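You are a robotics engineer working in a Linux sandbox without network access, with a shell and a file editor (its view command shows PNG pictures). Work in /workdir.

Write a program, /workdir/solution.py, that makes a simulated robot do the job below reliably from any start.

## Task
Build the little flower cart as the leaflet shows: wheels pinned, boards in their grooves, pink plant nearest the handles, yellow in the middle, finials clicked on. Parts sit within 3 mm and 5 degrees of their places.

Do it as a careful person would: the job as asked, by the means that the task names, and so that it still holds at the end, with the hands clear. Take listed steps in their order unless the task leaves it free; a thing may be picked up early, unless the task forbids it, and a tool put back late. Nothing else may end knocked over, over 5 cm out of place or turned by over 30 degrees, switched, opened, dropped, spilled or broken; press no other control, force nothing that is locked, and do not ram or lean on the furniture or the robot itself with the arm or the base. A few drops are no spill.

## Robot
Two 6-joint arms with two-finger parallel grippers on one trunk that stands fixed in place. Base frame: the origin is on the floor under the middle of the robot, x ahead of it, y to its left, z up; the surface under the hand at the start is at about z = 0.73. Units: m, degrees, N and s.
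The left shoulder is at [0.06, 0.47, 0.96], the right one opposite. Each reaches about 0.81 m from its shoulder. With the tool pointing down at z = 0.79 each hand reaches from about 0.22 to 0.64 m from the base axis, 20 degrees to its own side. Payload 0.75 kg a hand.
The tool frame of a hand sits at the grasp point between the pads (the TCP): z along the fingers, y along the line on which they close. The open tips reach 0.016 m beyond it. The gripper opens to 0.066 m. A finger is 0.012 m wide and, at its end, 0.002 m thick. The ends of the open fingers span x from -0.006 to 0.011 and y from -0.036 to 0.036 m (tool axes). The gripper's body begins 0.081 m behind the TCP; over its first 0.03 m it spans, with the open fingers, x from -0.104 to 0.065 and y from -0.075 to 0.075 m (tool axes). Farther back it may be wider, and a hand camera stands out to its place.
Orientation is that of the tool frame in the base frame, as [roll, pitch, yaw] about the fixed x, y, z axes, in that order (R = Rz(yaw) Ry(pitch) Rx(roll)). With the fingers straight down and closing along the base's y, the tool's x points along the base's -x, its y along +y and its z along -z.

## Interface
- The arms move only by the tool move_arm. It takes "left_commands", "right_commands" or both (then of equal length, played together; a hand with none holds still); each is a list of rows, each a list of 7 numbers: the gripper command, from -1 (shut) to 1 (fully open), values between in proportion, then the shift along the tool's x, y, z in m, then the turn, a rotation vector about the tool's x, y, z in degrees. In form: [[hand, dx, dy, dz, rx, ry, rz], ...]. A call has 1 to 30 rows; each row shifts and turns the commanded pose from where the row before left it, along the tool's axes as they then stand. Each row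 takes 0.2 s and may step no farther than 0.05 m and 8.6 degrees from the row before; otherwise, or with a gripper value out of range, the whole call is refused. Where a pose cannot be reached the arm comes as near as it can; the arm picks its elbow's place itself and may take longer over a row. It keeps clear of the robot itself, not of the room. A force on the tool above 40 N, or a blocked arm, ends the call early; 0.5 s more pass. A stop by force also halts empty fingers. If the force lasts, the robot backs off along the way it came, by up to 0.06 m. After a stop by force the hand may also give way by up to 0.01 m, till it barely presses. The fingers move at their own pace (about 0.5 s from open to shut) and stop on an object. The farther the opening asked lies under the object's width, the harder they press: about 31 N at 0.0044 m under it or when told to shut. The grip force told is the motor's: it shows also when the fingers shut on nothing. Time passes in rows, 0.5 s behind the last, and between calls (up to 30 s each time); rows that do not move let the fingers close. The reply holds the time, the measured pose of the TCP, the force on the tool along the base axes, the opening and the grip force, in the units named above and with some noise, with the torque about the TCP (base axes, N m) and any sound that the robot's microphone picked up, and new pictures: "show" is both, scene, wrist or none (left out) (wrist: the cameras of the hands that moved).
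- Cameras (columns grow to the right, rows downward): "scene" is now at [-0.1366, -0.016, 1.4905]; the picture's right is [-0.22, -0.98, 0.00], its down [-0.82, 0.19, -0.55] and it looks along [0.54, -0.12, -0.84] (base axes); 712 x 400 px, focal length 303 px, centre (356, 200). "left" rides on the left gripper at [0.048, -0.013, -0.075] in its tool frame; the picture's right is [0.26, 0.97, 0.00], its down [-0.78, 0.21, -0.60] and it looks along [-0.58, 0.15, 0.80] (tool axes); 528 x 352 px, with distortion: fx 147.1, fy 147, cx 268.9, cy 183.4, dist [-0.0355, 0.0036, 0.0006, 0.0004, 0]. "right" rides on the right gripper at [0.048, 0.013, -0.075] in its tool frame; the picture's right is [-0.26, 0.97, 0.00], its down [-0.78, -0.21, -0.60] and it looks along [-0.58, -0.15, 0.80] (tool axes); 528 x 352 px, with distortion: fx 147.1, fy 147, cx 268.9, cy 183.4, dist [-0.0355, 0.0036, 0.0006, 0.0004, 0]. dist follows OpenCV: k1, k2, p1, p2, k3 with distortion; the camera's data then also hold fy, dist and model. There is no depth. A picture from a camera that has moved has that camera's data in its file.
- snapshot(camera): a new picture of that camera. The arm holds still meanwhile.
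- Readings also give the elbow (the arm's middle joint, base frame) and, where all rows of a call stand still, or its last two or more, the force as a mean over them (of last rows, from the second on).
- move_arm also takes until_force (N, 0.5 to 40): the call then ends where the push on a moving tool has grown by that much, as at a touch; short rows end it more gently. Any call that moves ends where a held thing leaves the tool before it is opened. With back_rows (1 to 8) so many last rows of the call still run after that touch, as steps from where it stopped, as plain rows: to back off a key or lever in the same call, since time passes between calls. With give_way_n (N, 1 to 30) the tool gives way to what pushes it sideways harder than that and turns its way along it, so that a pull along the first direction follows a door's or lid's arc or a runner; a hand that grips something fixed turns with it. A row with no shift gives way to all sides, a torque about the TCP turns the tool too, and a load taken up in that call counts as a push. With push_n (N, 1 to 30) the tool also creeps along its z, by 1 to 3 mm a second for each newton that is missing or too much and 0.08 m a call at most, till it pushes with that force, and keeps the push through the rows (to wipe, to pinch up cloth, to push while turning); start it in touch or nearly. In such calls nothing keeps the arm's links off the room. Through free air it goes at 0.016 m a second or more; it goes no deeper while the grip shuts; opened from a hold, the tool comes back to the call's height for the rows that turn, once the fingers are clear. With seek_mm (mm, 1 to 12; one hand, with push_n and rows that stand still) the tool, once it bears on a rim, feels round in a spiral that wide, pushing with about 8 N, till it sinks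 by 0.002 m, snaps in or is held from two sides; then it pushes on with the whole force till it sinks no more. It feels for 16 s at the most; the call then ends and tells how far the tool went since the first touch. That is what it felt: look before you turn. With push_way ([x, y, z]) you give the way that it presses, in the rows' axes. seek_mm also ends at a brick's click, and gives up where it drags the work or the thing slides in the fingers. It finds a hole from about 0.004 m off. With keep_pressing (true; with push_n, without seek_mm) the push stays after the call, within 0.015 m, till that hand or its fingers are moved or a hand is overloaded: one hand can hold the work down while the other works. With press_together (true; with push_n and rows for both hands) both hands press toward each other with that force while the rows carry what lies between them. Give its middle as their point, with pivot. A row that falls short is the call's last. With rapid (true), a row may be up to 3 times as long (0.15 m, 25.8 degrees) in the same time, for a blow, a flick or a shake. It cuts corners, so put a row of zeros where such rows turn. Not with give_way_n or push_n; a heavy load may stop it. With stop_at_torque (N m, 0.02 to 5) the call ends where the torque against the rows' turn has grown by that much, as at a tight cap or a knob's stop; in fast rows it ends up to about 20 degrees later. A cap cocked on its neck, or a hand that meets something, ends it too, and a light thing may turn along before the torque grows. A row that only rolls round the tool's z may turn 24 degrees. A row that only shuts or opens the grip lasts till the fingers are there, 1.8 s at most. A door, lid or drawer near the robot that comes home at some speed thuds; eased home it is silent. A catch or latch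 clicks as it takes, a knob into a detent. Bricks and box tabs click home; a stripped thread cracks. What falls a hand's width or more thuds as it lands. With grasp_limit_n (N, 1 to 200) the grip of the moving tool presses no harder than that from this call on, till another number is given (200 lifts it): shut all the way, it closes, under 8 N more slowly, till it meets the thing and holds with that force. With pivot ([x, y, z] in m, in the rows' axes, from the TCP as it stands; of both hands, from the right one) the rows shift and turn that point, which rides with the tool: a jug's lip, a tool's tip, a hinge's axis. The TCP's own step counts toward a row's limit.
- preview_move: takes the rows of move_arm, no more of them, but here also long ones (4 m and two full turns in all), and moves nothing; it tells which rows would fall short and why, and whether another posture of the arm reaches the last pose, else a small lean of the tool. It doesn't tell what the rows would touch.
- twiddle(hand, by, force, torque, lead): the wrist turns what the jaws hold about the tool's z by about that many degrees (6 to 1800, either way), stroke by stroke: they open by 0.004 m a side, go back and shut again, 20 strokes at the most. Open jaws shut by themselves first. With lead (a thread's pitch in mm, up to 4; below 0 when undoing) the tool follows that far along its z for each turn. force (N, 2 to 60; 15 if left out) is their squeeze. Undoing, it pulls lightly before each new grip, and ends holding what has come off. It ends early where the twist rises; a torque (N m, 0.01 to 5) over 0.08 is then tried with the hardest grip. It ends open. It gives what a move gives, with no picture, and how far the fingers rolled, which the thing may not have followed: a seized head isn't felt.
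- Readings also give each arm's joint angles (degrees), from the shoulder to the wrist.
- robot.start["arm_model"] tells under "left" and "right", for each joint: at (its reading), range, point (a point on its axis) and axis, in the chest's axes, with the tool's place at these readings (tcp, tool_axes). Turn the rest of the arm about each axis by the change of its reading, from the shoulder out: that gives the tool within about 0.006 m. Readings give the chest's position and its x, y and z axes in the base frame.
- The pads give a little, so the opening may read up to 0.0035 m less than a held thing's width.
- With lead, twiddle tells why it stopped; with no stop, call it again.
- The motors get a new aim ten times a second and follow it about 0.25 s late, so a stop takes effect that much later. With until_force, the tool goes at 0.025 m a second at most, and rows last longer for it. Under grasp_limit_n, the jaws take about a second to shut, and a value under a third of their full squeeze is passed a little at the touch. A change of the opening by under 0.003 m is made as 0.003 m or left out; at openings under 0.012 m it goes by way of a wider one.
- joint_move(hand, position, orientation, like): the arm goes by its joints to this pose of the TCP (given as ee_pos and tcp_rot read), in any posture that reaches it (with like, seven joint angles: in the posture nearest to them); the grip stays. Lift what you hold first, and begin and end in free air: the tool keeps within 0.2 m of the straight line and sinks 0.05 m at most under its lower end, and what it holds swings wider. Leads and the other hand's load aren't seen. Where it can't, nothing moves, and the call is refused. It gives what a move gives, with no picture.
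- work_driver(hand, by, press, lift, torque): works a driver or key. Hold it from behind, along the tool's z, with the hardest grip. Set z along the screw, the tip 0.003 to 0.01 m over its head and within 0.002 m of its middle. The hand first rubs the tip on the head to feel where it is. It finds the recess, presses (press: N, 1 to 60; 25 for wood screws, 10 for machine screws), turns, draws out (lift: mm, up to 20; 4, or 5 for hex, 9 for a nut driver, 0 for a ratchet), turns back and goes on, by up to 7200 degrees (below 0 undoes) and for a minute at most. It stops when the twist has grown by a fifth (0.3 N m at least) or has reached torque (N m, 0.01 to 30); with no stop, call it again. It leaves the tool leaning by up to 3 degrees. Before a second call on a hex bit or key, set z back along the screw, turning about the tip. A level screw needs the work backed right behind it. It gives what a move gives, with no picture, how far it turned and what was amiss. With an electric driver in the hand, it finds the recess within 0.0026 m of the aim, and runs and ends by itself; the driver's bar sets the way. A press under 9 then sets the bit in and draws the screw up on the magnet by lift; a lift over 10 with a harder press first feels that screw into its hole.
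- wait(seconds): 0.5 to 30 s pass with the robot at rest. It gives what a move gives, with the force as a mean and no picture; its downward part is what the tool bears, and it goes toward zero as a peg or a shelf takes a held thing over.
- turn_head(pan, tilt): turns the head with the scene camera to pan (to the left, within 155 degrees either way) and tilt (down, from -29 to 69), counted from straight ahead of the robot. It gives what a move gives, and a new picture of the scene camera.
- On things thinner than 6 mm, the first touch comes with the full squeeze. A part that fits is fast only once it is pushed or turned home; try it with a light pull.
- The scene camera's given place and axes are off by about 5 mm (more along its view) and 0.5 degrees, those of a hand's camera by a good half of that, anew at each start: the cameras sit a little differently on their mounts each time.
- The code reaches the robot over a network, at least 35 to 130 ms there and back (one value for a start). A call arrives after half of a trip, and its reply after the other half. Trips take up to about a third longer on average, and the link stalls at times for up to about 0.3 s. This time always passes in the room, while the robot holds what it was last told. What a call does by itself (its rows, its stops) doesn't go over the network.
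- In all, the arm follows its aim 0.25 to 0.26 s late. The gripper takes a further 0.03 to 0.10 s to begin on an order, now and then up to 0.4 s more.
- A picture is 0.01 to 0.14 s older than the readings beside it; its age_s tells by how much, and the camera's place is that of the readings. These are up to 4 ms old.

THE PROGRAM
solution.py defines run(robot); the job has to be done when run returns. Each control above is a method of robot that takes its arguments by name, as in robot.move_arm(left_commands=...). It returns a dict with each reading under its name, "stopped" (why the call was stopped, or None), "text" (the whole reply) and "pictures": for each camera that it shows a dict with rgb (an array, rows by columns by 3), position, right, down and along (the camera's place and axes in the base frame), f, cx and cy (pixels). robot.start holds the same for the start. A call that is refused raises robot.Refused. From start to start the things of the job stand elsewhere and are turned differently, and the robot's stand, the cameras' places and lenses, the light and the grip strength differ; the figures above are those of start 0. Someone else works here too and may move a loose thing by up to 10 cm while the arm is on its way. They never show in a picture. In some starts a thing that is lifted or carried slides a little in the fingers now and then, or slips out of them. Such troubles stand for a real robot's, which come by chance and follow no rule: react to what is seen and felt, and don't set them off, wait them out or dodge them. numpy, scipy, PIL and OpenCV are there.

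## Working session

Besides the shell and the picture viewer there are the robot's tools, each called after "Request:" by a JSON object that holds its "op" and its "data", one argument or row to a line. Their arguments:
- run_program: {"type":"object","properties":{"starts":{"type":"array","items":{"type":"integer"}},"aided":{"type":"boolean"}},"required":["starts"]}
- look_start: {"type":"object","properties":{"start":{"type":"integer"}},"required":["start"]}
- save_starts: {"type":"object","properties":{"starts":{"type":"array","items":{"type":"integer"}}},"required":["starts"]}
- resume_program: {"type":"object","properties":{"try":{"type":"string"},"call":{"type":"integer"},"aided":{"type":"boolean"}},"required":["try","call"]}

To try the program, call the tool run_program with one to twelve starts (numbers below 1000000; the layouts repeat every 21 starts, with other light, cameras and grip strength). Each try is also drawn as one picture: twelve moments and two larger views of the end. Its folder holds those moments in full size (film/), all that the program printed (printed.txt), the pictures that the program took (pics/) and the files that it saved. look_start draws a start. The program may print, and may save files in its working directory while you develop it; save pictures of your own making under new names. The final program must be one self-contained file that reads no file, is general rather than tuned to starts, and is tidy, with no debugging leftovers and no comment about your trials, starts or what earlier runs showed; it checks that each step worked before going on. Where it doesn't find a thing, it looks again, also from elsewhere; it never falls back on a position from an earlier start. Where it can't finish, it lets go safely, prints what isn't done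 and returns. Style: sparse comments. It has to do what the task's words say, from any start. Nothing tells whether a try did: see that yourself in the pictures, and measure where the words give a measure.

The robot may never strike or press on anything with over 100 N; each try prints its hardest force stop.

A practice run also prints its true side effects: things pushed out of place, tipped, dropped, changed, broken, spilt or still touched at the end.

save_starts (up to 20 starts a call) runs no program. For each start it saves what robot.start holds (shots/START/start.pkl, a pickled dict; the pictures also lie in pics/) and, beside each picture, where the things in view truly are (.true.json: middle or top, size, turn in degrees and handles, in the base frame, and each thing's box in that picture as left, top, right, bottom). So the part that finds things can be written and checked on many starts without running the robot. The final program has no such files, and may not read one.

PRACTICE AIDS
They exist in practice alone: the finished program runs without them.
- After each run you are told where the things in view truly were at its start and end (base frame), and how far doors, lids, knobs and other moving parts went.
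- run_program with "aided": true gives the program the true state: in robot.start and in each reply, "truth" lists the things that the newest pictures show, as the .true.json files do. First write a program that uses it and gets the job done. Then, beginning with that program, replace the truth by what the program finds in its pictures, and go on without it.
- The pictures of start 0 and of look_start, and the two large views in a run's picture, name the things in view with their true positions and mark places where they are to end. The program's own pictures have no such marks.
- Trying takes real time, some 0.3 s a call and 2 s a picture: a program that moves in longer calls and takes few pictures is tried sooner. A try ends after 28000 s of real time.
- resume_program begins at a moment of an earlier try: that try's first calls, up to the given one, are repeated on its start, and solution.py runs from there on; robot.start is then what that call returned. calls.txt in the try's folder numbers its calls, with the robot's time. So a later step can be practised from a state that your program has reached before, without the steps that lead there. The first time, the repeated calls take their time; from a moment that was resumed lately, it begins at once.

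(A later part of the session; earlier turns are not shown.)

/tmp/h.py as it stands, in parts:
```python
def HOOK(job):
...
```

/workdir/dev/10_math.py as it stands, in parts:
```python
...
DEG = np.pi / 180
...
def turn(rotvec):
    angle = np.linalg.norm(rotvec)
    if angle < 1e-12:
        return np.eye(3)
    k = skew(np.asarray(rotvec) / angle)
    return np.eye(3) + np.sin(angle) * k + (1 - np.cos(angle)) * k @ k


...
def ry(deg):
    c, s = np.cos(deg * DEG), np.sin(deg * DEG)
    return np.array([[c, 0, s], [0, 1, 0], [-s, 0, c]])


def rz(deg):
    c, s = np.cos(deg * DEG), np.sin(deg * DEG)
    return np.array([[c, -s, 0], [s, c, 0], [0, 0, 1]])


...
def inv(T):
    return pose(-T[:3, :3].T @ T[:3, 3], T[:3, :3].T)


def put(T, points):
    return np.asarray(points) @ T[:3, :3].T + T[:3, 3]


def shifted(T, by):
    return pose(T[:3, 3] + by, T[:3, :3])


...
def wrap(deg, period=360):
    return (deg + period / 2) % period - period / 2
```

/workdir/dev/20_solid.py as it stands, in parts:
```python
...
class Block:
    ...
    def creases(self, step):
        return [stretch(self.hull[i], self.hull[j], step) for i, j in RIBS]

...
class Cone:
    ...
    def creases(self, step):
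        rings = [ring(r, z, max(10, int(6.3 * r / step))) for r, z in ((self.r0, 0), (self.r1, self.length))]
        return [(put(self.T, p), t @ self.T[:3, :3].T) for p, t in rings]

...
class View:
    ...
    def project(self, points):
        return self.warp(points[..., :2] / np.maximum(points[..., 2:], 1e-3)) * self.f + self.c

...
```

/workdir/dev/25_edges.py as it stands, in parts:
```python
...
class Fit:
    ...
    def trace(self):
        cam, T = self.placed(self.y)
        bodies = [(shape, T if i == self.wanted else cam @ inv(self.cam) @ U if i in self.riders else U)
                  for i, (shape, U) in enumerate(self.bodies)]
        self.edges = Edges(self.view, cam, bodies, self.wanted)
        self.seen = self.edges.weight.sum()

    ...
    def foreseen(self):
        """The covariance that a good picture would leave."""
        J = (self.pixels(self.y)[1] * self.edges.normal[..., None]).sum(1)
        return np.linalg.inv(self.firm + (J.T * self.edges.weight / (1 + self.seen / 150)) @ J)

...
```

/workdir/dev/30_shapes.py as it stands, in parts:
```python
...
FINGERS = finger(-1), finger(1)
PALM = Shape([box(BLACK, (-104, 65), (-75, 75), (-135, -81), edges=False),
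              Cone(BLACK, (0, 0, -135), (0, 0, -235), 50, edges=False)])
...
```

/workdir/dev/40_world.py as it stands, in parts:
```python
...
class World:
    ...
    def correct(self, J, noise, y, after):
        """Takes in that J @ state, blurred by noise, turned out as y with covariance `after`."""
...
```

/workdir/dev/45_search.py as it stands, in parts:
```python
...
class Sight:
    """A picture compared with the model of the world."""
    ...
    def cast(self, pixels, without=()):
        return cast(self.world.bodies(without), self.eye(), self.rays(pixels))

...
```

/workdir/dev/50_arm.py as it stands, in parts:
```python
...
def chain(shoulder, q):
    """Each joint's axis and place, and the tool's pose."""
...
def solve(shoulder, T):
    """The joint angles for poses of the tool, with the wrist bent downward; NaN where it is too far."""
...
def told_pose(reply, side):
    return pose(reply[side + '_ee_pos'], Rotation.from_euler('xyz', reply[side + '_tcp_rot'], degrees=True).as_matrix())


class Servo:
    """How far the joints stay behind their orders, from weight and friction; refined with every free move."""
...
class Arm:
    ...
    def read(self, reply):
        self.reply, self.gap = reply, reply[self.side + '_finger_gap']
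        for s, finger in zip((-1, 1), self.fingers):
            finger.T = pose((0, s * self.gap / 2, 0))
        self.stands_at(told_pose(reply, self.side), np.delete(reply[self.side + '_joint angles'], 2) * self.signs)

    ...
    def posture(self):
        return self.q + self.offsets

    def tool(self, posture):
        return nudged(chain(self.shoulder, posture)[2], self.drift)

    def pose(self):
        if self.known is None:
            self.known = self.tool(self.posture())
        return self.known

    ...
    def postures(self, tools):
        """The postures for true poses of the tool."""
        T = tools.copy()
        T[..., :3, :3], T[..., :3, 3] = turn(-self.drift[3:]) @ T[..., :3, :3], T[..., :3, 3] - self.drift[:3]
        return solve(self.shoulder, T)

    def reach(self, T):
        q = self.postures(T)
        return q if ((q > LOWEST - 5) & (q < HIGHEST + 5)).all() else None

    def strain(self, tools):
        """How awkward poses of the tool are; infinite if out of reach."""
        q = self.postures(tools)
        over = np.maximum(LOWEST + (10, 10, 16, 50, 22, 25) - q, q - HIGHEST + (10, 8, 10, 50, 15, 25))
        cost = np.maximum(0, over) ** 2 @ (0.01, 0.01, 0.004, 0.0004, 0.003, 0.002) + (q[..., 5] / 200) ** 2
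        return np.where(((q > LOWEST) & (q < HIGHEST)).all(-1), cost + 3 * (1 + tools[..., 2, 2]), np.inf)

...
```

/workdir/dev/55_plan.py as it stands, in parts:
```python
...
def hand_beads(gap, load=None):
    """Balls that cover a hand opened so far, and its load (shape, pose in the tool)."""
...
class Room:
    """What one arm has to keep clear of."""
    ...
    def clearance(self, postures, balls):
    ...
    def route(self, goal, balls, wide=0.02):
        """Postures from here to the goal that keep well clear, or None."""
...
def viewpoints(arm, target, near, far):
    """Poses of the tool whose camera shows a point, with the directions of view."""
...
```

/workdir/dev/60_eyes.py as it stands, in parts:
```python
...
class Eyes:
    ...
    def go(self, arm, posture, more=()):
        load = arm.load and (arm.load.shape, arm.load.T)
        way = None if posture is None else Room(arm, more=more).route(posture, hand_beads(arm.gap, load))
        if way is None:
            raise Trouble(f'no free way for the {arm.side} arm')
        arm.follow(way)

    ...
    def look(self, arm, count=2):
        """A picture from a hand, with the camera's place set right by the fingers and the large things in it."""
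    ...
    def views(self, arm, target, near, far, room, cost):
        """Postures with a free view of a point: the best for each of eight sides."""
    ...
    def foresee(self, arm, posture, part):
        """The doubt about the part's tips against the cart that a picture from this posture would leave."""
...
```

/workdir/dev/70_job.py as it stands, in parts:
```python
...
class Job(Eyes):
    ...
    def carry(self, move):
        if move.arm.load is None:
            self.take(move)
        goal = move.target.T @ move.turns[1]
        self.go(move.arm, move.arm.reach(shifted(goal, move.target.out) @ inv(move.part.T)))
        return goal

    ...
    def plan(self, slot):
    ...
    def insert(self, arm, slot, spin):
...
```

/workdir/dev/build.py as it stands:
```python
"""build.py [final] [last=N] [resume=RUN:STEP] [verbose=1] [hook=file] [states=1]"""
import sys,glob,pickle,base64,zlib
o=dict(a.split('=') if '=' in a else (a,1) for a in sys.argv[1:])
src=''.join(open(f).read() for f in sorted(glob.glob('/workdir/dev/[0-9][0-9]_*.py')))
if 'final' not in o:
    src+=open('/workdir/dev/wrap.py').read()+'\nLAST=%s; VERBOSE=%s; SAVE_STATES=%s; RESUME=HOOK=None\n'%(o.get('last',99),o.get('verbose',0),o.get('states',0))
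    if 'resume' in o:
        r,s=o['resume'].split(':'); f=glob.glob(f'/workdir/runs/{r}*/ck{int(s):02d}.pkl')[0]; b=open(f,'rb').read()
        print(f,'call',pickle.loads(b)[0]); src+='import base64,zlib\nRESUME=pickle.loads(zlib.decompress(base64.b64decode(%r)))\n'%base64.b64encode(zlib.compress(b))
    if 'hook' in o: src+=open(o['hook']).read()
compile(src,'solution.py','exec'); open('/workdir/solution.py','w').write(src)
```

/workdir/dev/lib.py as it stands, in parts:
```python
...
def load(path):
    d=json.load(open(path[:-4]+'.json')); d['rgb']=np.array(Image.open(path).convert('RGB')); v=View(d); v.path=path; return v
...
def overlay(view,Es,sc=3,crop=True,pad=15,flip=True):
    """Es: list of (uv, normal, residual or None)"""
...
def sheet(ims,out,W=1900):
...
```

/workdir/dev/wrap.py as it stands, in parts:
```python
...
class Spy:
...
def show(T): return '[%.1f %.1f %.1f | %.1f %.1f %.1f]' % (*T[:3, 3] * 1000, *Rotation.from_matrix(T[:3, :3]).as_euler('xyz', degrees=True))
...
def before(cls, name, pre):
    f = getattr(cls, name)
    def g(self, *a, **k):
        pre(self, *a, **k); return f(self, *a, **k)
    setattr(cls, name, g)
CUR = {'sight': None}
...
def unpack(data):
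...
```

View /workdir/start0/pics/000_scene.png

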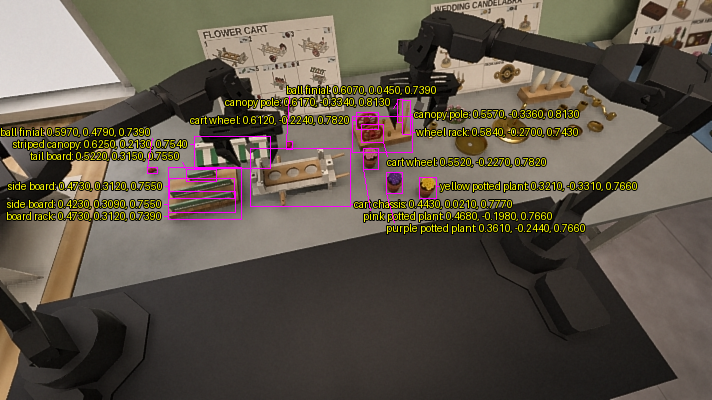

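```bash
cd /workdir && cat runs/017_start1/log.txt | cut -c1-200 | sed -n 1,260p; ls runs/017_start1 | head -30
```

```text
#0 0s STEP 0 cpu 0
#10 23s find wheel rack [600.7 -247.7 730.0 | -0.0 0.0 -112.3]
#10 23s find board rack [508.6 301.3 730.0 | -0.0 -0.0 -86.8]
#10 23s find canopy [652.1 191.4 730.0 | 0.0 0.0 90.1]
#10 23s find chassis [498.5 15.2 730.0 | -0.0 0.0 -90.3]
#10 23s find pink plant [350.9 -95.7 730.0 | -0.0 0.0 0.0]
#10 23s find yellow plant [310.0 -327.7 730.0 | 0.0 0.0 0.0]
#10 23s find purple plant [313.3 -184.7 730.0 | 0.0 -0.0 -0.0]
#10 23s find finial [375.5 390.3 738.6 | 0.0 81.0 -42.6]
#10 23s find finial False
  @10 scene: wheel 0.87/50~2.9 (wheel 0.66) board 0.85/59~1.0 (board 0.60) canopy 0.84/200~5.8 (canopy 0.55) chassi 0.75/177~4.4 (chassi 0.63) pink 0.88/14~1.4 (pink 0.61) yellow 0.85/14~1.6 (yellow 0
  @15 left: finger 0.90/63 finger 0.90/52 !chassi 0.47/365~10.2 canopy 0.85/324~11.4 board 0.58/47~2.4 tail 0.65/19~1.1 (tail 0.53)
  @19 left: finger 0.99/59 finger 0.96/55 canopy 0.74/233~6.9 chassi 0.46/89~8.3 board 0.80/119~1.3 side 0.81/86~0.3 (side 0.69) side 0.91/119~0.5 (side 0.67) tail 0.51/56~0.2 (tail 0.64)
  @23 left: finger 0.90/64 finger 0.97/55 canopy 0.94/306~2.7 board 0.80/75~1.1 side 0.87/67~0.5 (side 0.68) side 0.90/173~0.4 (side 0.75) tail 0.62/96~0.3 (tail 0.60)
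  @31 right: finger 0.98/52 finger 0.98/60 canopy 0.94/331~16.6 chassi 0.83/308~0.9 wheel 0.90/64~1.9 board 0.99/43~0.5 wheel 0.58/57~0.4 (wheel 0.72) wheel 0.58/50~0.5 (wheel 0.67) side 0.78/13~0.1 (
  @37 right: finger 0.91/51 finger 0.98/57 wheel 0.95/98~2.4 wheel 0.68/62~0.3 (wheel 0.73) pole 0.69/40~0.2 (pole 0.37) linch 0.58/13~0.1 (linch 0.53) wheel 0.59/84~0.2 (wheel 0.68) pole 0.78/80~0.3 
  @41 right: finger 1.00/53 finger 0.98/47 wheel 0.98/61~0.5 chassi 0.86/44~1.5 pink 0.77/30~2.3 (pink 0.63) purple 0.81/24~1.3 (purple 0.61) wheel 0.44/106~0.2 (wheel 0.71) pole 0.91/70~0.1 (pole 0.7
#41 104s STEP 1 cpu 15
#41 104s TAKE pink plant right cost 0.0 g0 skew 0 [359.5 -104.5 730.0 | -0.0 0.0 0.4] tilt 0 0
#50 117s glide r miss [0.1,0.7,0.1] F [0, 0, 3]
  @46 right: finger 1.00/52 finger 1.00/62 chassi 0.83/404~0.7 canopy 0.95/114~0.2 pink 0.77/48~0.5 (pink 0.54)
#54 120s glide r miss [0.2,0.6,0.5] F [0, -1, 3]
#55 122s gap 44.8
#61 126s glide r miss [-0.2,0.8,0.9] F [1, 1, -6]
  @52 right: finger 1.00/53 finger 1.00/62 chassi 0.85/407~0.2 canopy 0.93/74~0.2 pink 0.74/59~0.0 (pink 0.47)
#71 137s glide r miss [-0.3,0.2,-0.4] F [1, 2, 3]
#72 138s glide r miss [0.3,0.5,-1.] F [1, 0, 8]
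#78 144s glide r miss [-0.7,-0.1,-0.1] F [1, -1, -6]
  @65 right: wheel 0.98/52~0.1 pink 0.84/83~0.2
  @80 right: finger 1.00/53 finger 1.00/62 wheel 0.98/62~0.2 chassi 0.82/56~0.3 pink 0.77/52~0.2
#80 145s TAKE chassis left cost 1.0 g2 skew 0 [510.7 5.6 730.0 | -0.0 0.0 -90.5] tilt 15 15
#92 171s glide l miss [0.1,0.2,-0.4] F [-11, 10, 0]
  @89 left: finger 0.74/54 finger 0.86/52 chassi 0.70/846~2.7 board 0.76/87~0.9 (chassi 0.58)
#96 174s glide l miss [-0.,-0.5,-0.6] F [-12, 10, 3]
#97 175s gap 18.2
#99 176s glide l miss [-0.,-0.5,2.4] F [15, -17, -8]
#109 185s glide l miss [-1.7,0.8,-0.2] F [7, -12, -6]
  @94 left: finger 0.63/57 finger 0.85/57 chassi 0.69/730~0.3 canopy 0.86/63~0.7 (chassi 0.67)
#112 187s glide l miss [-0.2,-0.3,-1.1] F [6, -12, -5]
#114 189s glide l miss [-0.8,0.2,-6.8] F [-5, 9, 12]
#121 196s glide l miss [-0.1,1.1,-1.1] F [2, -4, -5]
  @111 left: canopy 0.79/76~4.9 wheel 0.84/20~2.4 !chassi 0.33/902~4.7
  @123 left: finger 0.78/56 finger 0.93/54 chassi 0.73/888~3.6 canopy 0.88/103~0.8 chassi 0.73/888~0.0
#123 197s STEP 2 cpu 19
#123 197s TAKE wheel right cost 0.2 g0 skew 0 [604.7 -209.7 781.8 | 90.3 0.0 -112.5] tilt 15 0
#137 225s glide r miss [-0.7,-0.7,-2.] F [-8, -4, 2]
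  @132 right: finger 0.94/51 finger 0.90/51 chassi 0.84/232~2.4 wheel 0.96/72~0.5 wheel 0.83/49~0.2 (wheel 0.79)
#141 228s glide r miss [-0.9,0.4,-0.5] F [-4, -2, 3]
#142 229s gap 7.3
#150 236s glide r miss [0.,0.1,-0.3] F [1, 1, -6]
  @139 right: finger 0.94/49 finger 0.90/50 chassi 0.83/177~0.1 wheel 0.96/68~0.2 wheel 0.71/63~0.1 (wheel 0.66)
  @155 right: chassi 0.83/384~1.9 canopy 0.98/78~1.3 wheel 0.64/57~0.2
  @157 right: chassi 0.82/383~0.3 wheel 0.70/57~0.0
  @159 left: chassi 0.65/92~4.2 !wheel 0.00/0~0.0
#159 250s measure [36.5 -109.8 38.7 | 83.1 -89.6 6.6] tips [[36.5,-98.8,38.6],[36.4,-120.8,38.7]] doubt 1.03
#161 252s glide r miss [-0.1,1.,0.9] F [3, 7, -4]
  @163 right: chassi 0.84/381~0.1 wheel 0.68/55~0.0
  @165 left: chassi 0.63/92~0.2 !wheel 0.00/0~0.0
#165 254s measure [41.5 -106.9 39.4 | -113.8 -89.8 -155.9] tips [[41.5,-95.9,39.4],[41.5,-117.9,39.3]] doubt 0.96
#167 256s glide r miss [0.3,0.2,-0.] F [-5, -7, 2]
#168 257s glide r miss [0.4,-0.6,0.4] F [-3, -7, 1]
#170 258s glide r miss [-0.5,-1.1,-0.7] F [4, 10, -5]
#172 260s glide r miss [-0.4,-0.3,-0.2] F [-4, -8, 0]
#173 261s glide r miss [-0.1,0.1,0.2] F [-3, -8, 1]
#174 262s glide r miss [0.6,0.3,0.4] F [-3, -9, 3]
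#182 268s glide r miss [0.8,-0.7,-0.5] F [-6, -8, 2]
  @184 right: chassi 0.83/425~4.8 wheel 0.60/56~0.1
  @186 left: chassi 0.50/97~1.0 !wheel 0.00/0~0.0
#186 270s measure [40.5 -66.7 39.3 | 161.1 -89.8 -71.7] tips [[40.6,-55.7,39.3],[40.4,-77.7,39.2]] doubt 1.30
#192 276s glide r miss [-0.1,0.1,-0.1] F [0, 1, -6]
  @194 right: finger 0.98/50 finger 1.00/48 chassi 0.89/475~0.3 canopy 0.85/26~0.9 !wheel 0.12/51~0.2
  @196 left: finger 0.53/56 finger 0.86/61 chassi 0.61/97~0.6 board 0.75/46~0.5 !wheel 0.00/0~0.0
#196 279s STEP 3 cpu 22
#196 279s TAKE wheel right cost 0.7 g1 skew 8 [660.7 -233.3 781.9 | 90.6 0.0 -112.5] tilt 17 15
#204 290s glide r miss [0.3,0.2,0.4] F [-14, -5, 1]
  @201 right: finger 0.90/53 finger 0.96/53 wheel 0.97/76~0.6 chassi 0.77/54~0.6 wheel 0.56/58~0.0 (wheel 0.75)
#208 293s glide r miss [-0.3,0.2,0.] F [-16, -6, 1]
#209 294s gap 7.7
#215 299s glide r miss [0.1,-0.5,-0.3] F [2, 0, -5]
  @206 right: finger 0.85/52 finger 1.00/51 wheel 0.97/68~0.4 wheel 0.43/90~0.2 (wheel 0.65)
  @219 right: chassi 0.80/423~0.6 board 1.00/16~0.1 wheel 0.47/60~1.0
  @221 right: chassi 0.81/421~0.1 wheel 0.50/60~0.2
  @223 left: chassi 0.68/98~0.8 wheel 0.40/17~0.1
#223 308s measure [39.8 110.0 37.1 | 83.0 -74.9 6.9] tips [[39.7,121.,36.8],[39.8,99.,37.5]] doubt 0.97
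#225 309s glide r miss [0.3,-0.7,-0.2] F [12, 10, -3]
  @227 right: chassi 0.78/416~0.1 wheel 0.62/60~0.1
  @229 left: chassi 0.66/98~0.4 wheel 0.41/16~0.1
#229 312s measure [39.3 107.7 39.4 | 90.7 -75.1 -0.5] tips [[39.3,118.7,39.4],[39.4,96.7,39.3]] doubt 0.90
#230 313s glide r miss [-0.2,-0.4,-0.4] F [11, 10, -4]
#231 313s glide r miss [-0.5,-0.4,-0.5] F [11, 11, -4]
#233 315s glide r miss [0.4,0.5,0.8] F [-10, -9, 0]
#235 317s glide r miss [-0.5,-0.,0.1] F [11, 11, -4]
#236 317s glide r miss [0.1,-1.1,0.1] F [12, 12, -3]
#238 319s glide r miss [0.6,0.1,0.5] F [-9, -8, 1]
#240 321s glide r miss [-0.6,-0.3,-0.7] F [11, 10, -3]
#241 321s glide r miss [-0.2,0.,0.4] F [12, 10, -4]
#242 322s glide r miss [-0.2,-0.7,-0.3] F [12, 10, -3]
#250 329s glide r miss [-1.2,0.3,-0.1] F [10, 9, -4]
  @252 right: chassi 0.80/268~0.3 wheel 0.53/54~0.2
  @254 left: chassi 0.65/99~0.2 !wheel 0.00/1~0.0
#254 331s measure [40.4 62.0 39.4 | 90.4 -74.7 -0.6] tips [[40.4,73.,39.4],[40.3,51.,39.4]] doubt 1.40
#259 335s glide r miss [0.2,0.4,-0.5] F [5, 6, -4]
  @261 right: finger 1.00/46 finger 0.78/44 chassi 0.88/341~0.2 board 0.90/35~0.5 wheel 0.73/54~0.4
  @263 left: finger 0.54/57 finger 0.90/61 chassi 0.65/99~0.2 board 0.75/46~0.1 !wheel 0.00/1~0.0
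#263 338s STEP 4 cpu 25
#263 338s TAKE linch pin right cost 1.1 g1 skew 0 [582.5 -266.6 757.0 | -0.0 0.0 -112.5] tilt 15 15
#272 350s glide r miss [0.1,-0.3,0.2] F [2, 1, 2]
  @268 right: finger 0.79/53 finger 1.00/53 wheel 1.00/107~1.6 !canopy 0.10/103~0.3 linch 0.83/9~0.0 (linch 0.41)
#276 353s glide r miss [0.7,0.,0.6] F [2, 1, 3]
#277 354s gap 10.5
#287 362s glide r miss [-1.2,-1.2,-2.9] F [9, 5, -3]
  @274 right: finger 0.76/53 finger 1.00/53 wheel 0.99/133~0.3 !canopy 0.01/22~0.0 linch 0.47/16~0.1 (linch 0.35)
  @292 right: chassi 0.82/582~1.1 !linch 0.32/14~0.2
  @294 right: chassi 0.83/577~0.1 !linch 0.40/14~0.2
  @296 left: chassi 0.70/99~0.3 !linch 0.00/0~0.0
#296 376s measure [40.4 -80.8 74.5 | 0.3 -0.2 -90.1] tips [[40.5,-80.8,55.5]] doubt 2.00
#297 377s glide r miss [0.,0.2,-0.3] F [1, 1, 3]
  @299 right: chassi 0.82/550~0.1 linch 0.51/14~0.2
  @301 left: chassi 0.73/99~0.1 !linch 0.00/0~0.0
#301 379s measure [40.2 -80.6 68.6 | -0.2 -0.3 -90.2] tips [[40.1,-80.7,49.6]] doubt 1.91
#302 380s glide r miss [0.,0.6,0.9] F [-3, -6, 1]
#303 381s glide r miss [0.3,-0.5,0.2] F [0, 1, 3]
#305 383s glide r miss [-0.7,0.6,0.2] F [1, 0, -5]
#307 384s glide r miss [0.3,1.2,1.] F [-1, -1, 2]
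#309 386s glide r miss [-0.,-0.4,-0.1] F [-3, -8, 2]
#311 387s glide r miss [-0.5,-0.2,-0.6] F [0, 1, 2]
#315 390s glide r miss [0.5,-1.4,-3.8] F [-2, 0, 9]
  @317 right: chassi 0.51/568~1.2 !linch 0.29/10~0.5
  @319 left: !chassi 0.31/97~0.4
#319 393s measure [39.4 -79.8 46.9 | -0.2 0.1 -88.6] tips [[39.4,-79.8,27.9]] doubt 2.73
#328 401s glide r miss [0.6,-0.2,-0.2] F [0, 0, -6]
  @330 right: finger 1.00/36 finger 0.53/36 chassi 0.84/553~2.7 linch 0.62/11~0.4
  @332 left: finger 0.56/57 finger 0.90/61 chassi 0.65/98~0.3 board 0.80/46~0.1 !linch 0.00/0~0.0
#332 404s STEP 5 cpu 28
#332 404s RECOVER no hand can get at it
#335 407s glide r miss [-0.1,0.3,-0.2] F [1, 0, -5]
#339 418s find finial [651.0 410.8 738.6 | 0.0 81.0 134.1]
  @339 scene: (wheel 0.72) (board 0.63) (canopy 0.59) (chassi 0.70) (pink 0.62) (yellow 0.51) (purple 0.53) (finial 0.31) finial 1.00/13~1.7 (finial 0.17)
#339 418s RECOVER no hand can get at it
  @340 scene: (wheel 0.72) (board 0.63) (canopy 0.59) (chassi 0.70) (pink 0.62) (yellow 0.51) (purple 0.53) (finial 0.31) (finial 0.19)
#340 418s RECOVER no hand can get at it
  @341 scene: (wheel 0.72) (board 0.62) (canopy 0.58) (chassi 0.70) (pink 0.62) (yellow 0.51) (purple 0.52) (finial 0.33) (finial 0.18)
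#341 418s RECOVER no hand can get at it
  @342 scene: (wheel 0.72) (board 0.63) (canopy 0.59) (chassi 0.70) (pink 0.62) (yellow 0.52) (purple 0.53) (finial 0.31) (finial 0.18)
#342 418s RECOVER no hand can get at it
  @343 scene: (wheel 0.72) (board 0.62) (canopy 0.59) (chassi 0.70) (pink 0.62) (yellow 0.52) (purple 0.54) (finial 0.31) (finial 0.17)
#343 418s RECOVER no hand can get at it
  @344 scene: (wheel 0.72) (board 0.63) (canopy 0.59) (chassi 0.70) (pink 0.62) (yellow 0.51) (purple 0.53) (finial 0.32) (finial 0.17)
#344 418s Traceback (most recent call last):
  File "solution.py", line 1954, in run
    step() if not hasattr(job, 'persist') else job.persist(step)
                                               ~~~~~~~~~~~^^^^^^
  File "solution.py", line 1835, in persist
    raise Trouble('it keeps going wrong')
<run_path>.Trouble: it keeps going wrong

calls.txt
ck00.pkl
ck01.pkl
ck02.pkl
ck03.pkl
ck04.pkl
ck05.pkl
film
film.png
log.txt
o0010.jpg
o0015.jpg
o0019.jpg
o0023.jpg
o0031.jpg
o0037.jpg
o0041.jpg
o0046.jpg
o0052.jpg
o0065.jpg
o0080.jpg
o0089.jpg
o0094.jpg
o0111.jpg
o0123.jpg
o0132.jpg
o0139.jpg
o0155.jpg
o0157.jpg
o0159.jpg
```

```bash
cd /workdir && ls runs/017_start1 | grep -v jpg; cat dev/t9.py; cat dev/t10.py; cat dev/lay.py; tail -5 runs/017_start1/calls.txt; cat runs/017_start1/printed.txt | tail -30
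```

```text
calls.txt
ck00.pkl
ck01.pkl
ck02.pkl
ck03.pkl
ck04.pkl
ck05.pkl
film
film.png
log.txt
pics
printed.txt
solution.py
exec(open('/workdir/dev/lib.py').read())
class R: pass
I=np.eye(3)
def mm(*p): return np.array(p)*MM
BR=[(BOARD_RACK,pose())]+[(s,pose(mm(0,y,25))) for s,y in ((SIDE_BOARD,-50),(SIDE_BOARD,0),(TAIL_BOARD,50))]
WR=[(WHEEL_RACK,pose())]+[(WHEEL,pose(mm(-45,y,52),rx(90))) for y in (-30,30)]+[(POLE,pose(mm(65,y,6))) for y in (-30,30)]
items=[('canopy',[(CANOPY,pose())],[(I,180)],1),('wheel rack',WR,[(I,360)],1),('board rack',BR,[(I,360)],1),('chassis',[(CHASSIS,pose())],[(I,360)],1)]
items+=[(n,[(s,pose())],[(I,1)],1) for n,s in PLANTS.items()]+[('finial',[(FINIAL,pose())],[(ry(81),360)],2)]
NM={id(WHEEL):'wheel',id(POLE):'pole',id(SIDE_BOARD):'side',id(TAIL_BOARD):'tail'}
ims=[]; STAT=[]; STRIP=Shape([box(WHITE,(0,3),(-210,210),(0,60))]); PLINTH=Shape([box(BLACK, (-300, 210), (-650, 650), (90, 100))])
def stats(v,cam,w):
    S=Search(v,cam.pose(),w.bodies()); uv=np.stack(np.meshgrid(np.arange(2,v.size[0]-2,2),np.arange(2,v.size[1]-2,2)),-1).reshape(-1,2)
    t,c,n,wh=cast(w.bodies(),S.eye,S.rays(uv)); k=(c!=GREY)&(c!=UNKNOWN)&(c!=BLACK); uv,c,n=uv[k],c[k],n[k]
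    ok=np.ones(len(uv),bool)
    for d in ((1,1),(-1,1),(1,-1),(-1,-1)):
        _,c2,n2,_=cast(w.bodies(),S.eye,S.rays(uv+np.array(d)*0.9)); ok&=(c2==c)&((n*n2).sum(1)>0.7)
    STAT.append((cam.name,c[ok],n[ok],S.log[uv[ok,1],uv[ok,0]]))
for s in map(int,sys.argv[1:]):
    L=pickle.load(open(f'runs/011_start{s}/log.pkl','rb'))
    r=R(); r.start=[x for x in L if x[0]=='head'][0][1]
    w=World(); arms={x:Arm(w,r,x) for x in ('left','right')}
    v=View(r.start['pictures']['scene']); cam=v.told
    head=Thing(w,'head',None,None,cam,sigmas(4,0.5)); Thing(w,'plinth',PLINTH,None,pose((0,0,TABLE)))
    t0=time.time(); print('==',s); kit=[]
    for name,parts,rests,n in items:
        S=Sight(w,head,v); f=Search(S).find(parts,rests)
        for q,T in f[:n]:
            if name=='chassis':
                tr=[t for t in r.start['truth'] if 'chassis' in t['name']][0]
                if abs(wrap(heading(T[:3,0])-tr['yaw']))>90: T=T@pose(R=rz(180))
            if name=='finial':
                tr=min([t for t in r.start['truth'] if 'finial' in t['name']] or [dict(centre=[0,0,0],yaw=0)],key=lambda t:np.linalg.norm(T[:3,3]-t['centre'])); T=pose(T[:3,3],rz(tr['yaw']+180)@ry(81))
            th=Thing(w,name,parts[0][0],None,T,sigmas((10,10,0.1),(0.05,0.05,5))); kit.append(th)
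            for sh,U in parts[1:]: kit.append(Thing(w,NM[id(sh)],sh,th,U,sigmas(0.5,1)))
            ft=S.fit(th)
    f=Search(S).find([(STRIP,pose()),(LEAFLET,pose())],[(I,1)]); print([('%.2f'%q,show(T)) for q,T in f[:2]])
    leaf=Thing(w,'leaf',LEAFLET,None,f[0][1],sigmas((15,25,0.1),(0.05,5,2))); ft=S.fit(leaf); print('leaf',ft.match,ft.seen,show(leaf.pose())); kit.append(leaf); pl=[t for t in w.things if t.name=='plinth'][0]; pl.loosen(sigmas((10,0,15),0))
    for x in L:
        if x[0]=='move' : arms[x[1]].read(x[4])
        if x[0]!='snap': continue
        a=arms[x[1]]; v=View(x[3]['pictures'][x[1]]); a.stands_at(v.told@inv(a.mount)); Es=[]; S=Sight(w,a.camera,v); line=x[1]; t0=time.time()
        def size(t):
            p=put(inv(a.camera.pose()),put(t.pose(),t.shape.centre)); return v.shows(p)*t.shape.radius/np.linalg.norm(p)
        for th in a.fingers+sorted([t for t in kit if size(t)>0.03],key=lambda t:-S.trace(t)[0].seen*(t.shape.radius>0.09)):
            ft=S.fit(th); Es.append(fitE(ft)); line+=' %s %.2f/%.0f'%(th.name[:6],ft.match,ft.seen)
        print(line[:0],'| t %.1f'%(time.time()-t0),a.offsets.round(1),(offset(a.mount,a.camera.T)/sigmas(1,1)).round(1)); ims.append(overlay(v,Es,2,crop=False)); ft=S.fit(pl); print('   leaf',show(leaf.pose()),'plinth %.2f %.0f'%(ft.match,ft.seen),show(pl.pose())); ims[-1]=overlay(v,Es+[fitE(ft)],2,crop=False)
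sheet(ims[:4],'pics/a.png',2200); pickle.dump(STAT,open('dev/stat.pkl','wb'))
exec(open('/workdir/dev/lib.py').read())
class R: pass
I=np.eye(3)
def mm(*p): return np.array(p)*MM
for s in range(10):
    L=pickle.load(open(f'runs/011_start{s}/log.pkl','rb')); out=''
    for h in [x[1] for x in L if x[0]=='head']:
        r=R(); r.start=h; w=World(); arms={x:Arm(w,r,x) for x in ('left','right')}
        v=View(h['pictures']['scene']); head=Thing(w,'head',None,None,v.told,sigmas(15,0.7)); kit=[]
        for t in h['truth']:
            c=np.array(t['centre']); T=pose((c[0],c[1],TABLE),rz(t['yaw'])); sh={'cart chassis':CHASSIS,'striped canopy':CANOPY,'wheel rack':WHEEL_RACK,'board rack':BOARD_RACK,**{k+' potted plant':x for k,x in PLANTS.items()}}.get(t['name'])
            if t['name']=='cart chassis': T=T@pose((0.02,0,0))
            if t['name'] in('side board','tail board'): sh=SIDE_BOARD if 'side' in t['name'] else TAIL_BOARD; T=pose(c,rz(t['yaw']))
            if t['name']=='canopy pole': sh=POLE; T=pose(c-EZ*0.077)
            if sh: kit.append(Thing(w,t['name'],sh,None,T,sigmas(0.4,(0.01,0.01,0.3))))
        S=Sight(w,head,v); ms=[S.fit(t).match for t in sorted(kit,key=lambda t:-t.shape.radius)]
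        d=offset(v.told,head.T); out+=' | f %.0f d %s r %s m %.2f'%(v.f[0],(v.told[:3,:3].T@d[:3]/MM).round(0),(v.told[:3,:3].T@d[3:]/DEG).round(1),np.mean(ms))
        g=v.rgb.mean(2)[:,346:366].mean(1); k=np.argmin(np.diff(g)[200:])+200; ray=v.rays(np.array([356,k+0.5]))@head.T[:3,:3].T
        out+=' edge x@.73 %.3f @.80 %.3f'%tuple((head.T[:3,3]+ray*(z-head.T[2,3])/ray[2])[0] for z in (0.73,0.8))
    print(s,out)
import re,ast
LAY={}
for l in open('/workdir/layouts.txt'):
    if l.startswith('=='): s=int(l.split()[1]); LAY[s]=[]; continue
    m=re.match(r'\s+(.*?) (\[.*?\]) (\[.*?\]) (\S+) (\S+)',l); LAY[s].append((m[1],ast.literal_eval(m[2]),float(m[4]),float(m[5])))
if __name__=='__main__':
    for s,L in LAY.items():
        f=lambda n:' '.join('%.0f,%.0f/%.0f'%(c[0]*100,c[1]*100,y) if 'plant' not in n else '%.0f,%.0f'%(c[0]*100,c[1]*100) for k,c,y,t in L if n in k)
        print(s,'C',f('chassis'),'|B',f('board rack'),'|W',f('wheel rack'),'|K',f('striped'),'|P',f('plant'),'|F',f('finial'),'|p',f('pin ') or f('linch'))
340 419.9 s snapshot
341 420.6 s snapshot
342 421.4 s snapshot
343 422.1 s snapshot
344 422.9 s snapshot
trouble: no hand can get at it
trouble: no hand can get at it
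trouble: no hand can get at it
trouble: no hand can get at it
trouble: no hand can get at it
trouble: no hand can get at it
trouble: no hand can get at it
failed in step 5 ):
  File "solution.py", line 1954, in run
    step() if not hasattr(job, 'persist') else job.persist(step)
                                               ~~~~~~~~~~~^^^^^^
  File "solution.py", line 1835, in persist
    raise Trouble('it keeps going wrong')
<run_path>.Trouble: it keeps going wrong
```

```bash
cd /workdir && cat > dev/off.py <<'EOF'
"""offline dry run: perfect servo, perfect vision"""
exec(open('/workdir/dev/lib.py').read())
exec(open('/workdir/dev/wrap.py').read())
LAST=99; VERBOSE=0; SAVE_STATES=0; RESUME=HOOK=None; LOGF=sys.stdout
class Fake:
    Refused=Exception
    def __init__(s,n):
        s.start=pickle.load(open(f'/workdir/shots/{n}/start.pkl','rb')); s.r={k:v for k,v in s.start.items() if k!='pictures'}; s.r['stopped']=None; s.job=None; s.r['text']=''
    def set(s,side,T):
        a=[x for x in s.job.arms if x.side==side][0]; q=solve(a.shoulder,T)
        s.r[side+'_ee_pos']=T[:3,3]; s.r[side+'_tcp_rot']=Rotation.from_matrix(T[:3,:3]).as_euler('xyz',degrees=True); s.r[side+'_joint angles']=np.insert(q*a.signs,2,0)
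    def sync(s,job):
        s.job=job
        for a in job.arms: s.set(a.side,chain(a.shoulder,a.q)[2]); s.r[a.side+'_finger_gap']=a.gap; a.reply=s.r
    def out(s,dt): s.r['time']+=dt; return dict(s.r)
    def joint_move(s,hand,position,orientation,like):
        s.set(hand,pose(position,Rotation.from_euler('xyz',orientation,degrees=True).as_matrix())); return s.out(0.9)
    def move_arm(s,**k):
        for side in ('left','right'):
            rows=k.get(side+'_commands'); T=told_pose(s.r,side)
            if rows is None: continue
            for r in rows: T=T@pose(r[1:4],turn(np.array(r[4:])*DEG))
            s.set(side,T); g=(rows[-1][0]+1)*0.033
            s.r[side+'_finger_gap']=g if g>0 else s.width; n=len(rows)
        return s.out(0.7+0.2*n)
    def wait(s,seconds): return s.out(seconds)
    def turn_head(s,**k): return s.out(1)
    def snapshot(s,camera): return {'pictures':s.start['pictures']}
def dry():
    Servo.lag=lambda s,q,w: np.zeros(6); Servo.learn=lambda *a: None
    def fit(s,thing):
        f,J,noise=s.trace(thing); f.good=f.seen>5; f.match=1
        if f.good: s.world.correct(J,noise,np.zeros(12),f.foreseen())
        s.lines.append('%s%s/%.0f'%('' if f.good else '!',thing.name.split()[0][:6],f.seen)); return f
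    Sight.fit=fit; Sight.presence=lambda s,t: 0.6
    def find(s,part,sight,near=None): part.inspected=True; return True
    Eyes.find=find
    before(Job,'take',lambda s,m: setattr(SPY.robot,'width',m.grasp.width))
    global flush
    def flush():
        s=CUR['sight']; CUR['sight']=None
        if s is not None and VERBOSE: print('  @%d %s:'%(s.n,s.camera.name),' '.join(s.lines))
def checkpoint(run,step):
    global SPY
    SPY=Spy(Fake(0)); job=unpack(pickle.load(open(glob.glob(f'/workdir/runs/{run}*/ck{step:02d}.pkl')[0],'rb'))[2]); SPY.robot.sync(job); return job
EOF
cat > /tmp/a.py <<'EOF'
exec(open('/workdir/dev/off.py').read())
dry(); job=checkpoint('017',2); VERBOSE=1
slot=job.slots[0]; move,*more=job.plan(slot); job.carry(move); arm=move.arm; part=arm.load; self=job
out=job.cart.pose()[:3,:3]@slot.out; sweep=[-out*(slot.depth+slot.clear),-out*slot.clear]
other=self.other(arm)
moving = [(t.shape, shifted(t.pose(), by)) for t in (part, arm.palm, *arm.fingers) for by in sweep]
target = put(part.pose(), part.kind.tips).mean(0) + sweep[0] / 3
room=Room(other, more=moving)
tools, ways, distance = viewpoints(other, target, 0.1,0.26)
st=other.strain(tools); print(target,(st<np.inf).sum())
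k=np.flatnonzero(st<np.inf)[:300]
fr=np.array([cast(room.bodies, target - ways[i] * distance[i], ways[i:i + 1])[0][0] > distance[i] - 0.03 for i in k]); cl=np.array([room.clearance([other.postures(tools[i])], hand_beads(other.gap)) for i in k])
print(fr.mean(),(cl>0.018).mean(),(fr&(cl>0.018)).mean(),np.percentile(cl,[10,50,90]))
v=self.views(other, target, 0.1, 0.26, room, lambda ways: -2 * ways[:, 2]); print(len(v))
for c,q in v: print(c,q.round(),show(other.tool(q)),self.foresee(other,q,part), Room(other).route(q,hand_beads(other.gap)) is None)
EOF
python /tmp/a.py
```

```text
#0 0s TAKE wheel right cost 0.2 g0 skew 0 [604.7 -209.7 781.8 | 90.3 0.0 -112.5] tilt 15 0
#12 26s glide r miss [-0.,0.,0.] F [0, 0, 0]
  @9 right: finger/51 finger/51 chassi/246 wheel/72 wheel/49
#16 28s glide r miss [-0.,0.,0.] F [0, 0, 0]
#17 29s gap 8.0
#23 35s glide r miss [-0.,0.,0.] F [0, 0, 0]
[ 0.25335958 -0.04055655  0.76899952] 2080
0.31333333333333335 0.0033333333333333335 0.0 [-0.08219786 -0.05275288 -0.02511562]
0
```

```bash
cd /workdir && ls runs/017_start1/film; python - <<'EOF'
from PIL import Image
import glob
f=sorted(glob.glob('runs/017_start1/film/*'))
print([(x[-20:],Image.open(x).size) for x in f])
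EOF
```

```text
00_0s.png
01_23s.png
02_57s.png
03_91s.png
04_124s.png
05_160s.png
06_204s.png
07_255s.png
08_319s.png
09_395s.png
10_421s.png
11_423s.png
[('tart1/film/00_0s.png', (640, 400)), ('art1/film/01_23s.png', (640, 400)), ('art1/film/02_57s.png', (640, 400)), ('art1/film/03_91s.png', (640, 400)), ('rt1/film/04_124s.png', (640, 400)), ('rt1/film/05_160s.png', (640, 400)), ('rt1/film/06_204s.png', (640, 400)), ('rt1/film/07_255s.png', (640, 400)), ('rt1/film/08_319s.png', (640, 400)), ('rt1/film/09_395s.png', (640, 400)), ('rt1/film/10_421s.png', (640, 400)), ('rt1/film/11_423s.png', (640, 400))]
```

View /workdir/runs/017_start1/film.png

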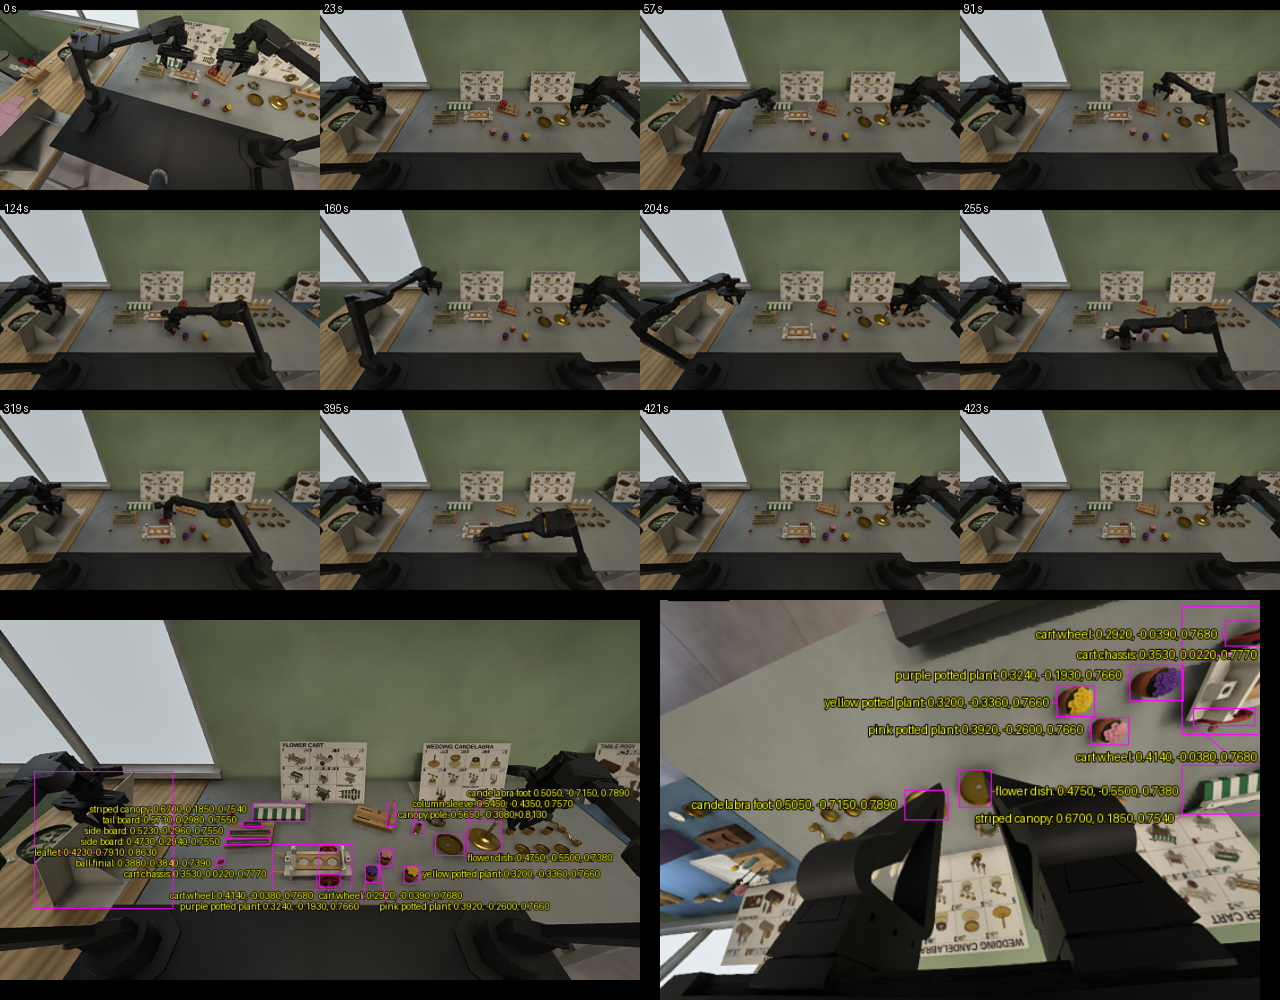

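```bash
cd /workdir && cat > /tmp/hook.py <<'EOF'

def HOOK(job):
    L, R = job.arms
    out = []
    job.go(R, R.reach(pose((0.40, -0.10, 0.93), ry(180))))
    for T in (pose((0.40, 0.2, 0.97), rz(-90) @ ry(180)), pose((0.40, 0.16, 1.04), rz(-90) @ ry(155))):
        job.go(L, L.reach(T))
        for yaw, tilt in ((0, 0), (-45, 0), (-90, 0), (-135, 0), (180, 0), (90, 0), (45, 0)):
            q = R.reach(pose((0.40, -0.10, 0.93), rz(yaw) @ ry(180 + tilt)))
            if q is None: continue
            job.go(R, q)
            s = job.look(L)
            out.append((SPY.n, L.camera.pose(), R.pose(), R.posture()))
    pickle.dump(out, open('hand.pkl', 'wb'))
    raise SystemExit
EOF
python dev/build.py resume=017:2 hook=/tmp/hook.py
```

```text
/workdir/runs/017_start1/ck02.pkl call 123
```

Request:
{"op": "resume_program", "data": {
  "try": "017_start1",
  "call": 123,
  "aided": true
}}

```text
start 1: the program ran to its end; ended at 297 s after 67 calls; force stops 0; side effects: none; picture: runs/018_start1/film.png
truly, at the start (base frame, m): cart chassis middle [0.512, 0.028, 0.777], turned -90.0 degrees; side board middle [0.473, 0.294, 0.755], turned -88.0 degrees; side board middle [0.523, 0.296, 0.755], turned -88.0 degrees; tail board middle [0.573, 0.298, 0.755], turned -88.0 degrees; cart wheel middle [0.606, -0.206, 0.782], turned -112.0 degrees; canopy pole middle [0.565, -0.308, 0.813], turned -112.0 degrees; cart wheel middle [0.662, -0.229, 0.782], turned -112.0 degrees; canopy pole middle [0.62, -0.331, 0.813], turned -112.0 degrees; striped canopy middle [0.67, 0.185, 0.754], turned -90.0 degrees; pink potted plant middle [0.362, -0.104, 0.766], turned 44.0 degrees; yellow potted plant middle [0.32, -0.336, 0.766], turned 90.0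 degrees; purple potted plant middle [0.324, -0.193, 0.766], turned -1.0 degrees; ball finial middle [0.388, 0.384, 0.739], turned 123.0 degrees
truly, at the end (base frame, m): cart chassis middle [0.347, 0.02, 0.777], turned -89.0 degrees; side board middle [0.473, 0.294, 0.755], turned -88.0 degrees; side board middle [0.523, 0.296, 0.755], turned -88.0 degrees; tail board middle [0.573, 0.298, 0.755], turned -88.0 degrees; cart wheel middle [0.606, -0.206, 0.782], turned -112.0 degrees; linch pin middle [0.583, -0.262, 0.756], turned -112.0 degrees; canopy pole middle [0.565, -0.308, 0.813], turned -112.0 degrees; cart wheel middle [0.662, -0.229, 0.782], turned -112.0 degrees; linch pin middle [0.639, -0.284, 0.756], turned -112.0 degrees; canopy pole middle [0.62, -0.331, 0.813], turned -112.0 degrees; striped canopy middle [0.67, 0.185, 0.754], turned -90.0 degrees; pink potted plant middle [0.392, -0.26, 0.766], turned 28.0 degrees; yellow potted plant middle [0.32, -0.336, 0.766], turned 90.0 degrees; purple potted plant middle [0.324, -0.193, 0.766], turned -1.0 degrees; ball finial middle [0.388, 0.384, 0.739], turned 123.0 degrees; ball finial middle [0.649, 0.417, 0.739], turned -56.0 degrees
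```

```bash
cd /workdir && cat > /tmp/b.py <<'EOF'
exec(open('/workdir/dev/lib.py').read())
out=pickle.load(open('runs/018_start1/hand.pkl','rb')); fs=sorted(glob.glob('runs/018_start1/pics/*left.png')); print(len(out),[f[-14:] for f in fs]); ims=[]
for (n,cam,T,q),f in zip(out,fs[-len(out):]):
    v=load(f); v.rgb=(v.rgb/255)**0.55*255
    Es=[]
    for sh,U in [(PALM,T),(FINGERS[0],T@pose((0,-0.033,0))),(FINGERS[1],T@pose((0,0.033,0)))]:
        for s in sh.solids:
            for p,t in s.creases(0.004):
                P=put(inv(cam)@U,p); Es.append((v.project(P),np.tile([1,0],(len(p),1))*0.3,None))
    ims.append(overlay(v,Es,2,crop=(130,30,400,300)))
sheet(ims,'pics/a.png',2200)
EOF
python /tmp/b.py
```

```text
12 ['s/145_left.png', 's/158_left.png', 's/163_left.png', 's/168_left.png', 's/175_left.png', 's/180_left.png', 's/184_left.png', 's/192_left.png', 's/197_left.png', 's/203_left.png', 's/210_left.png', 's/214_left.png', 's/219_left.png']
```

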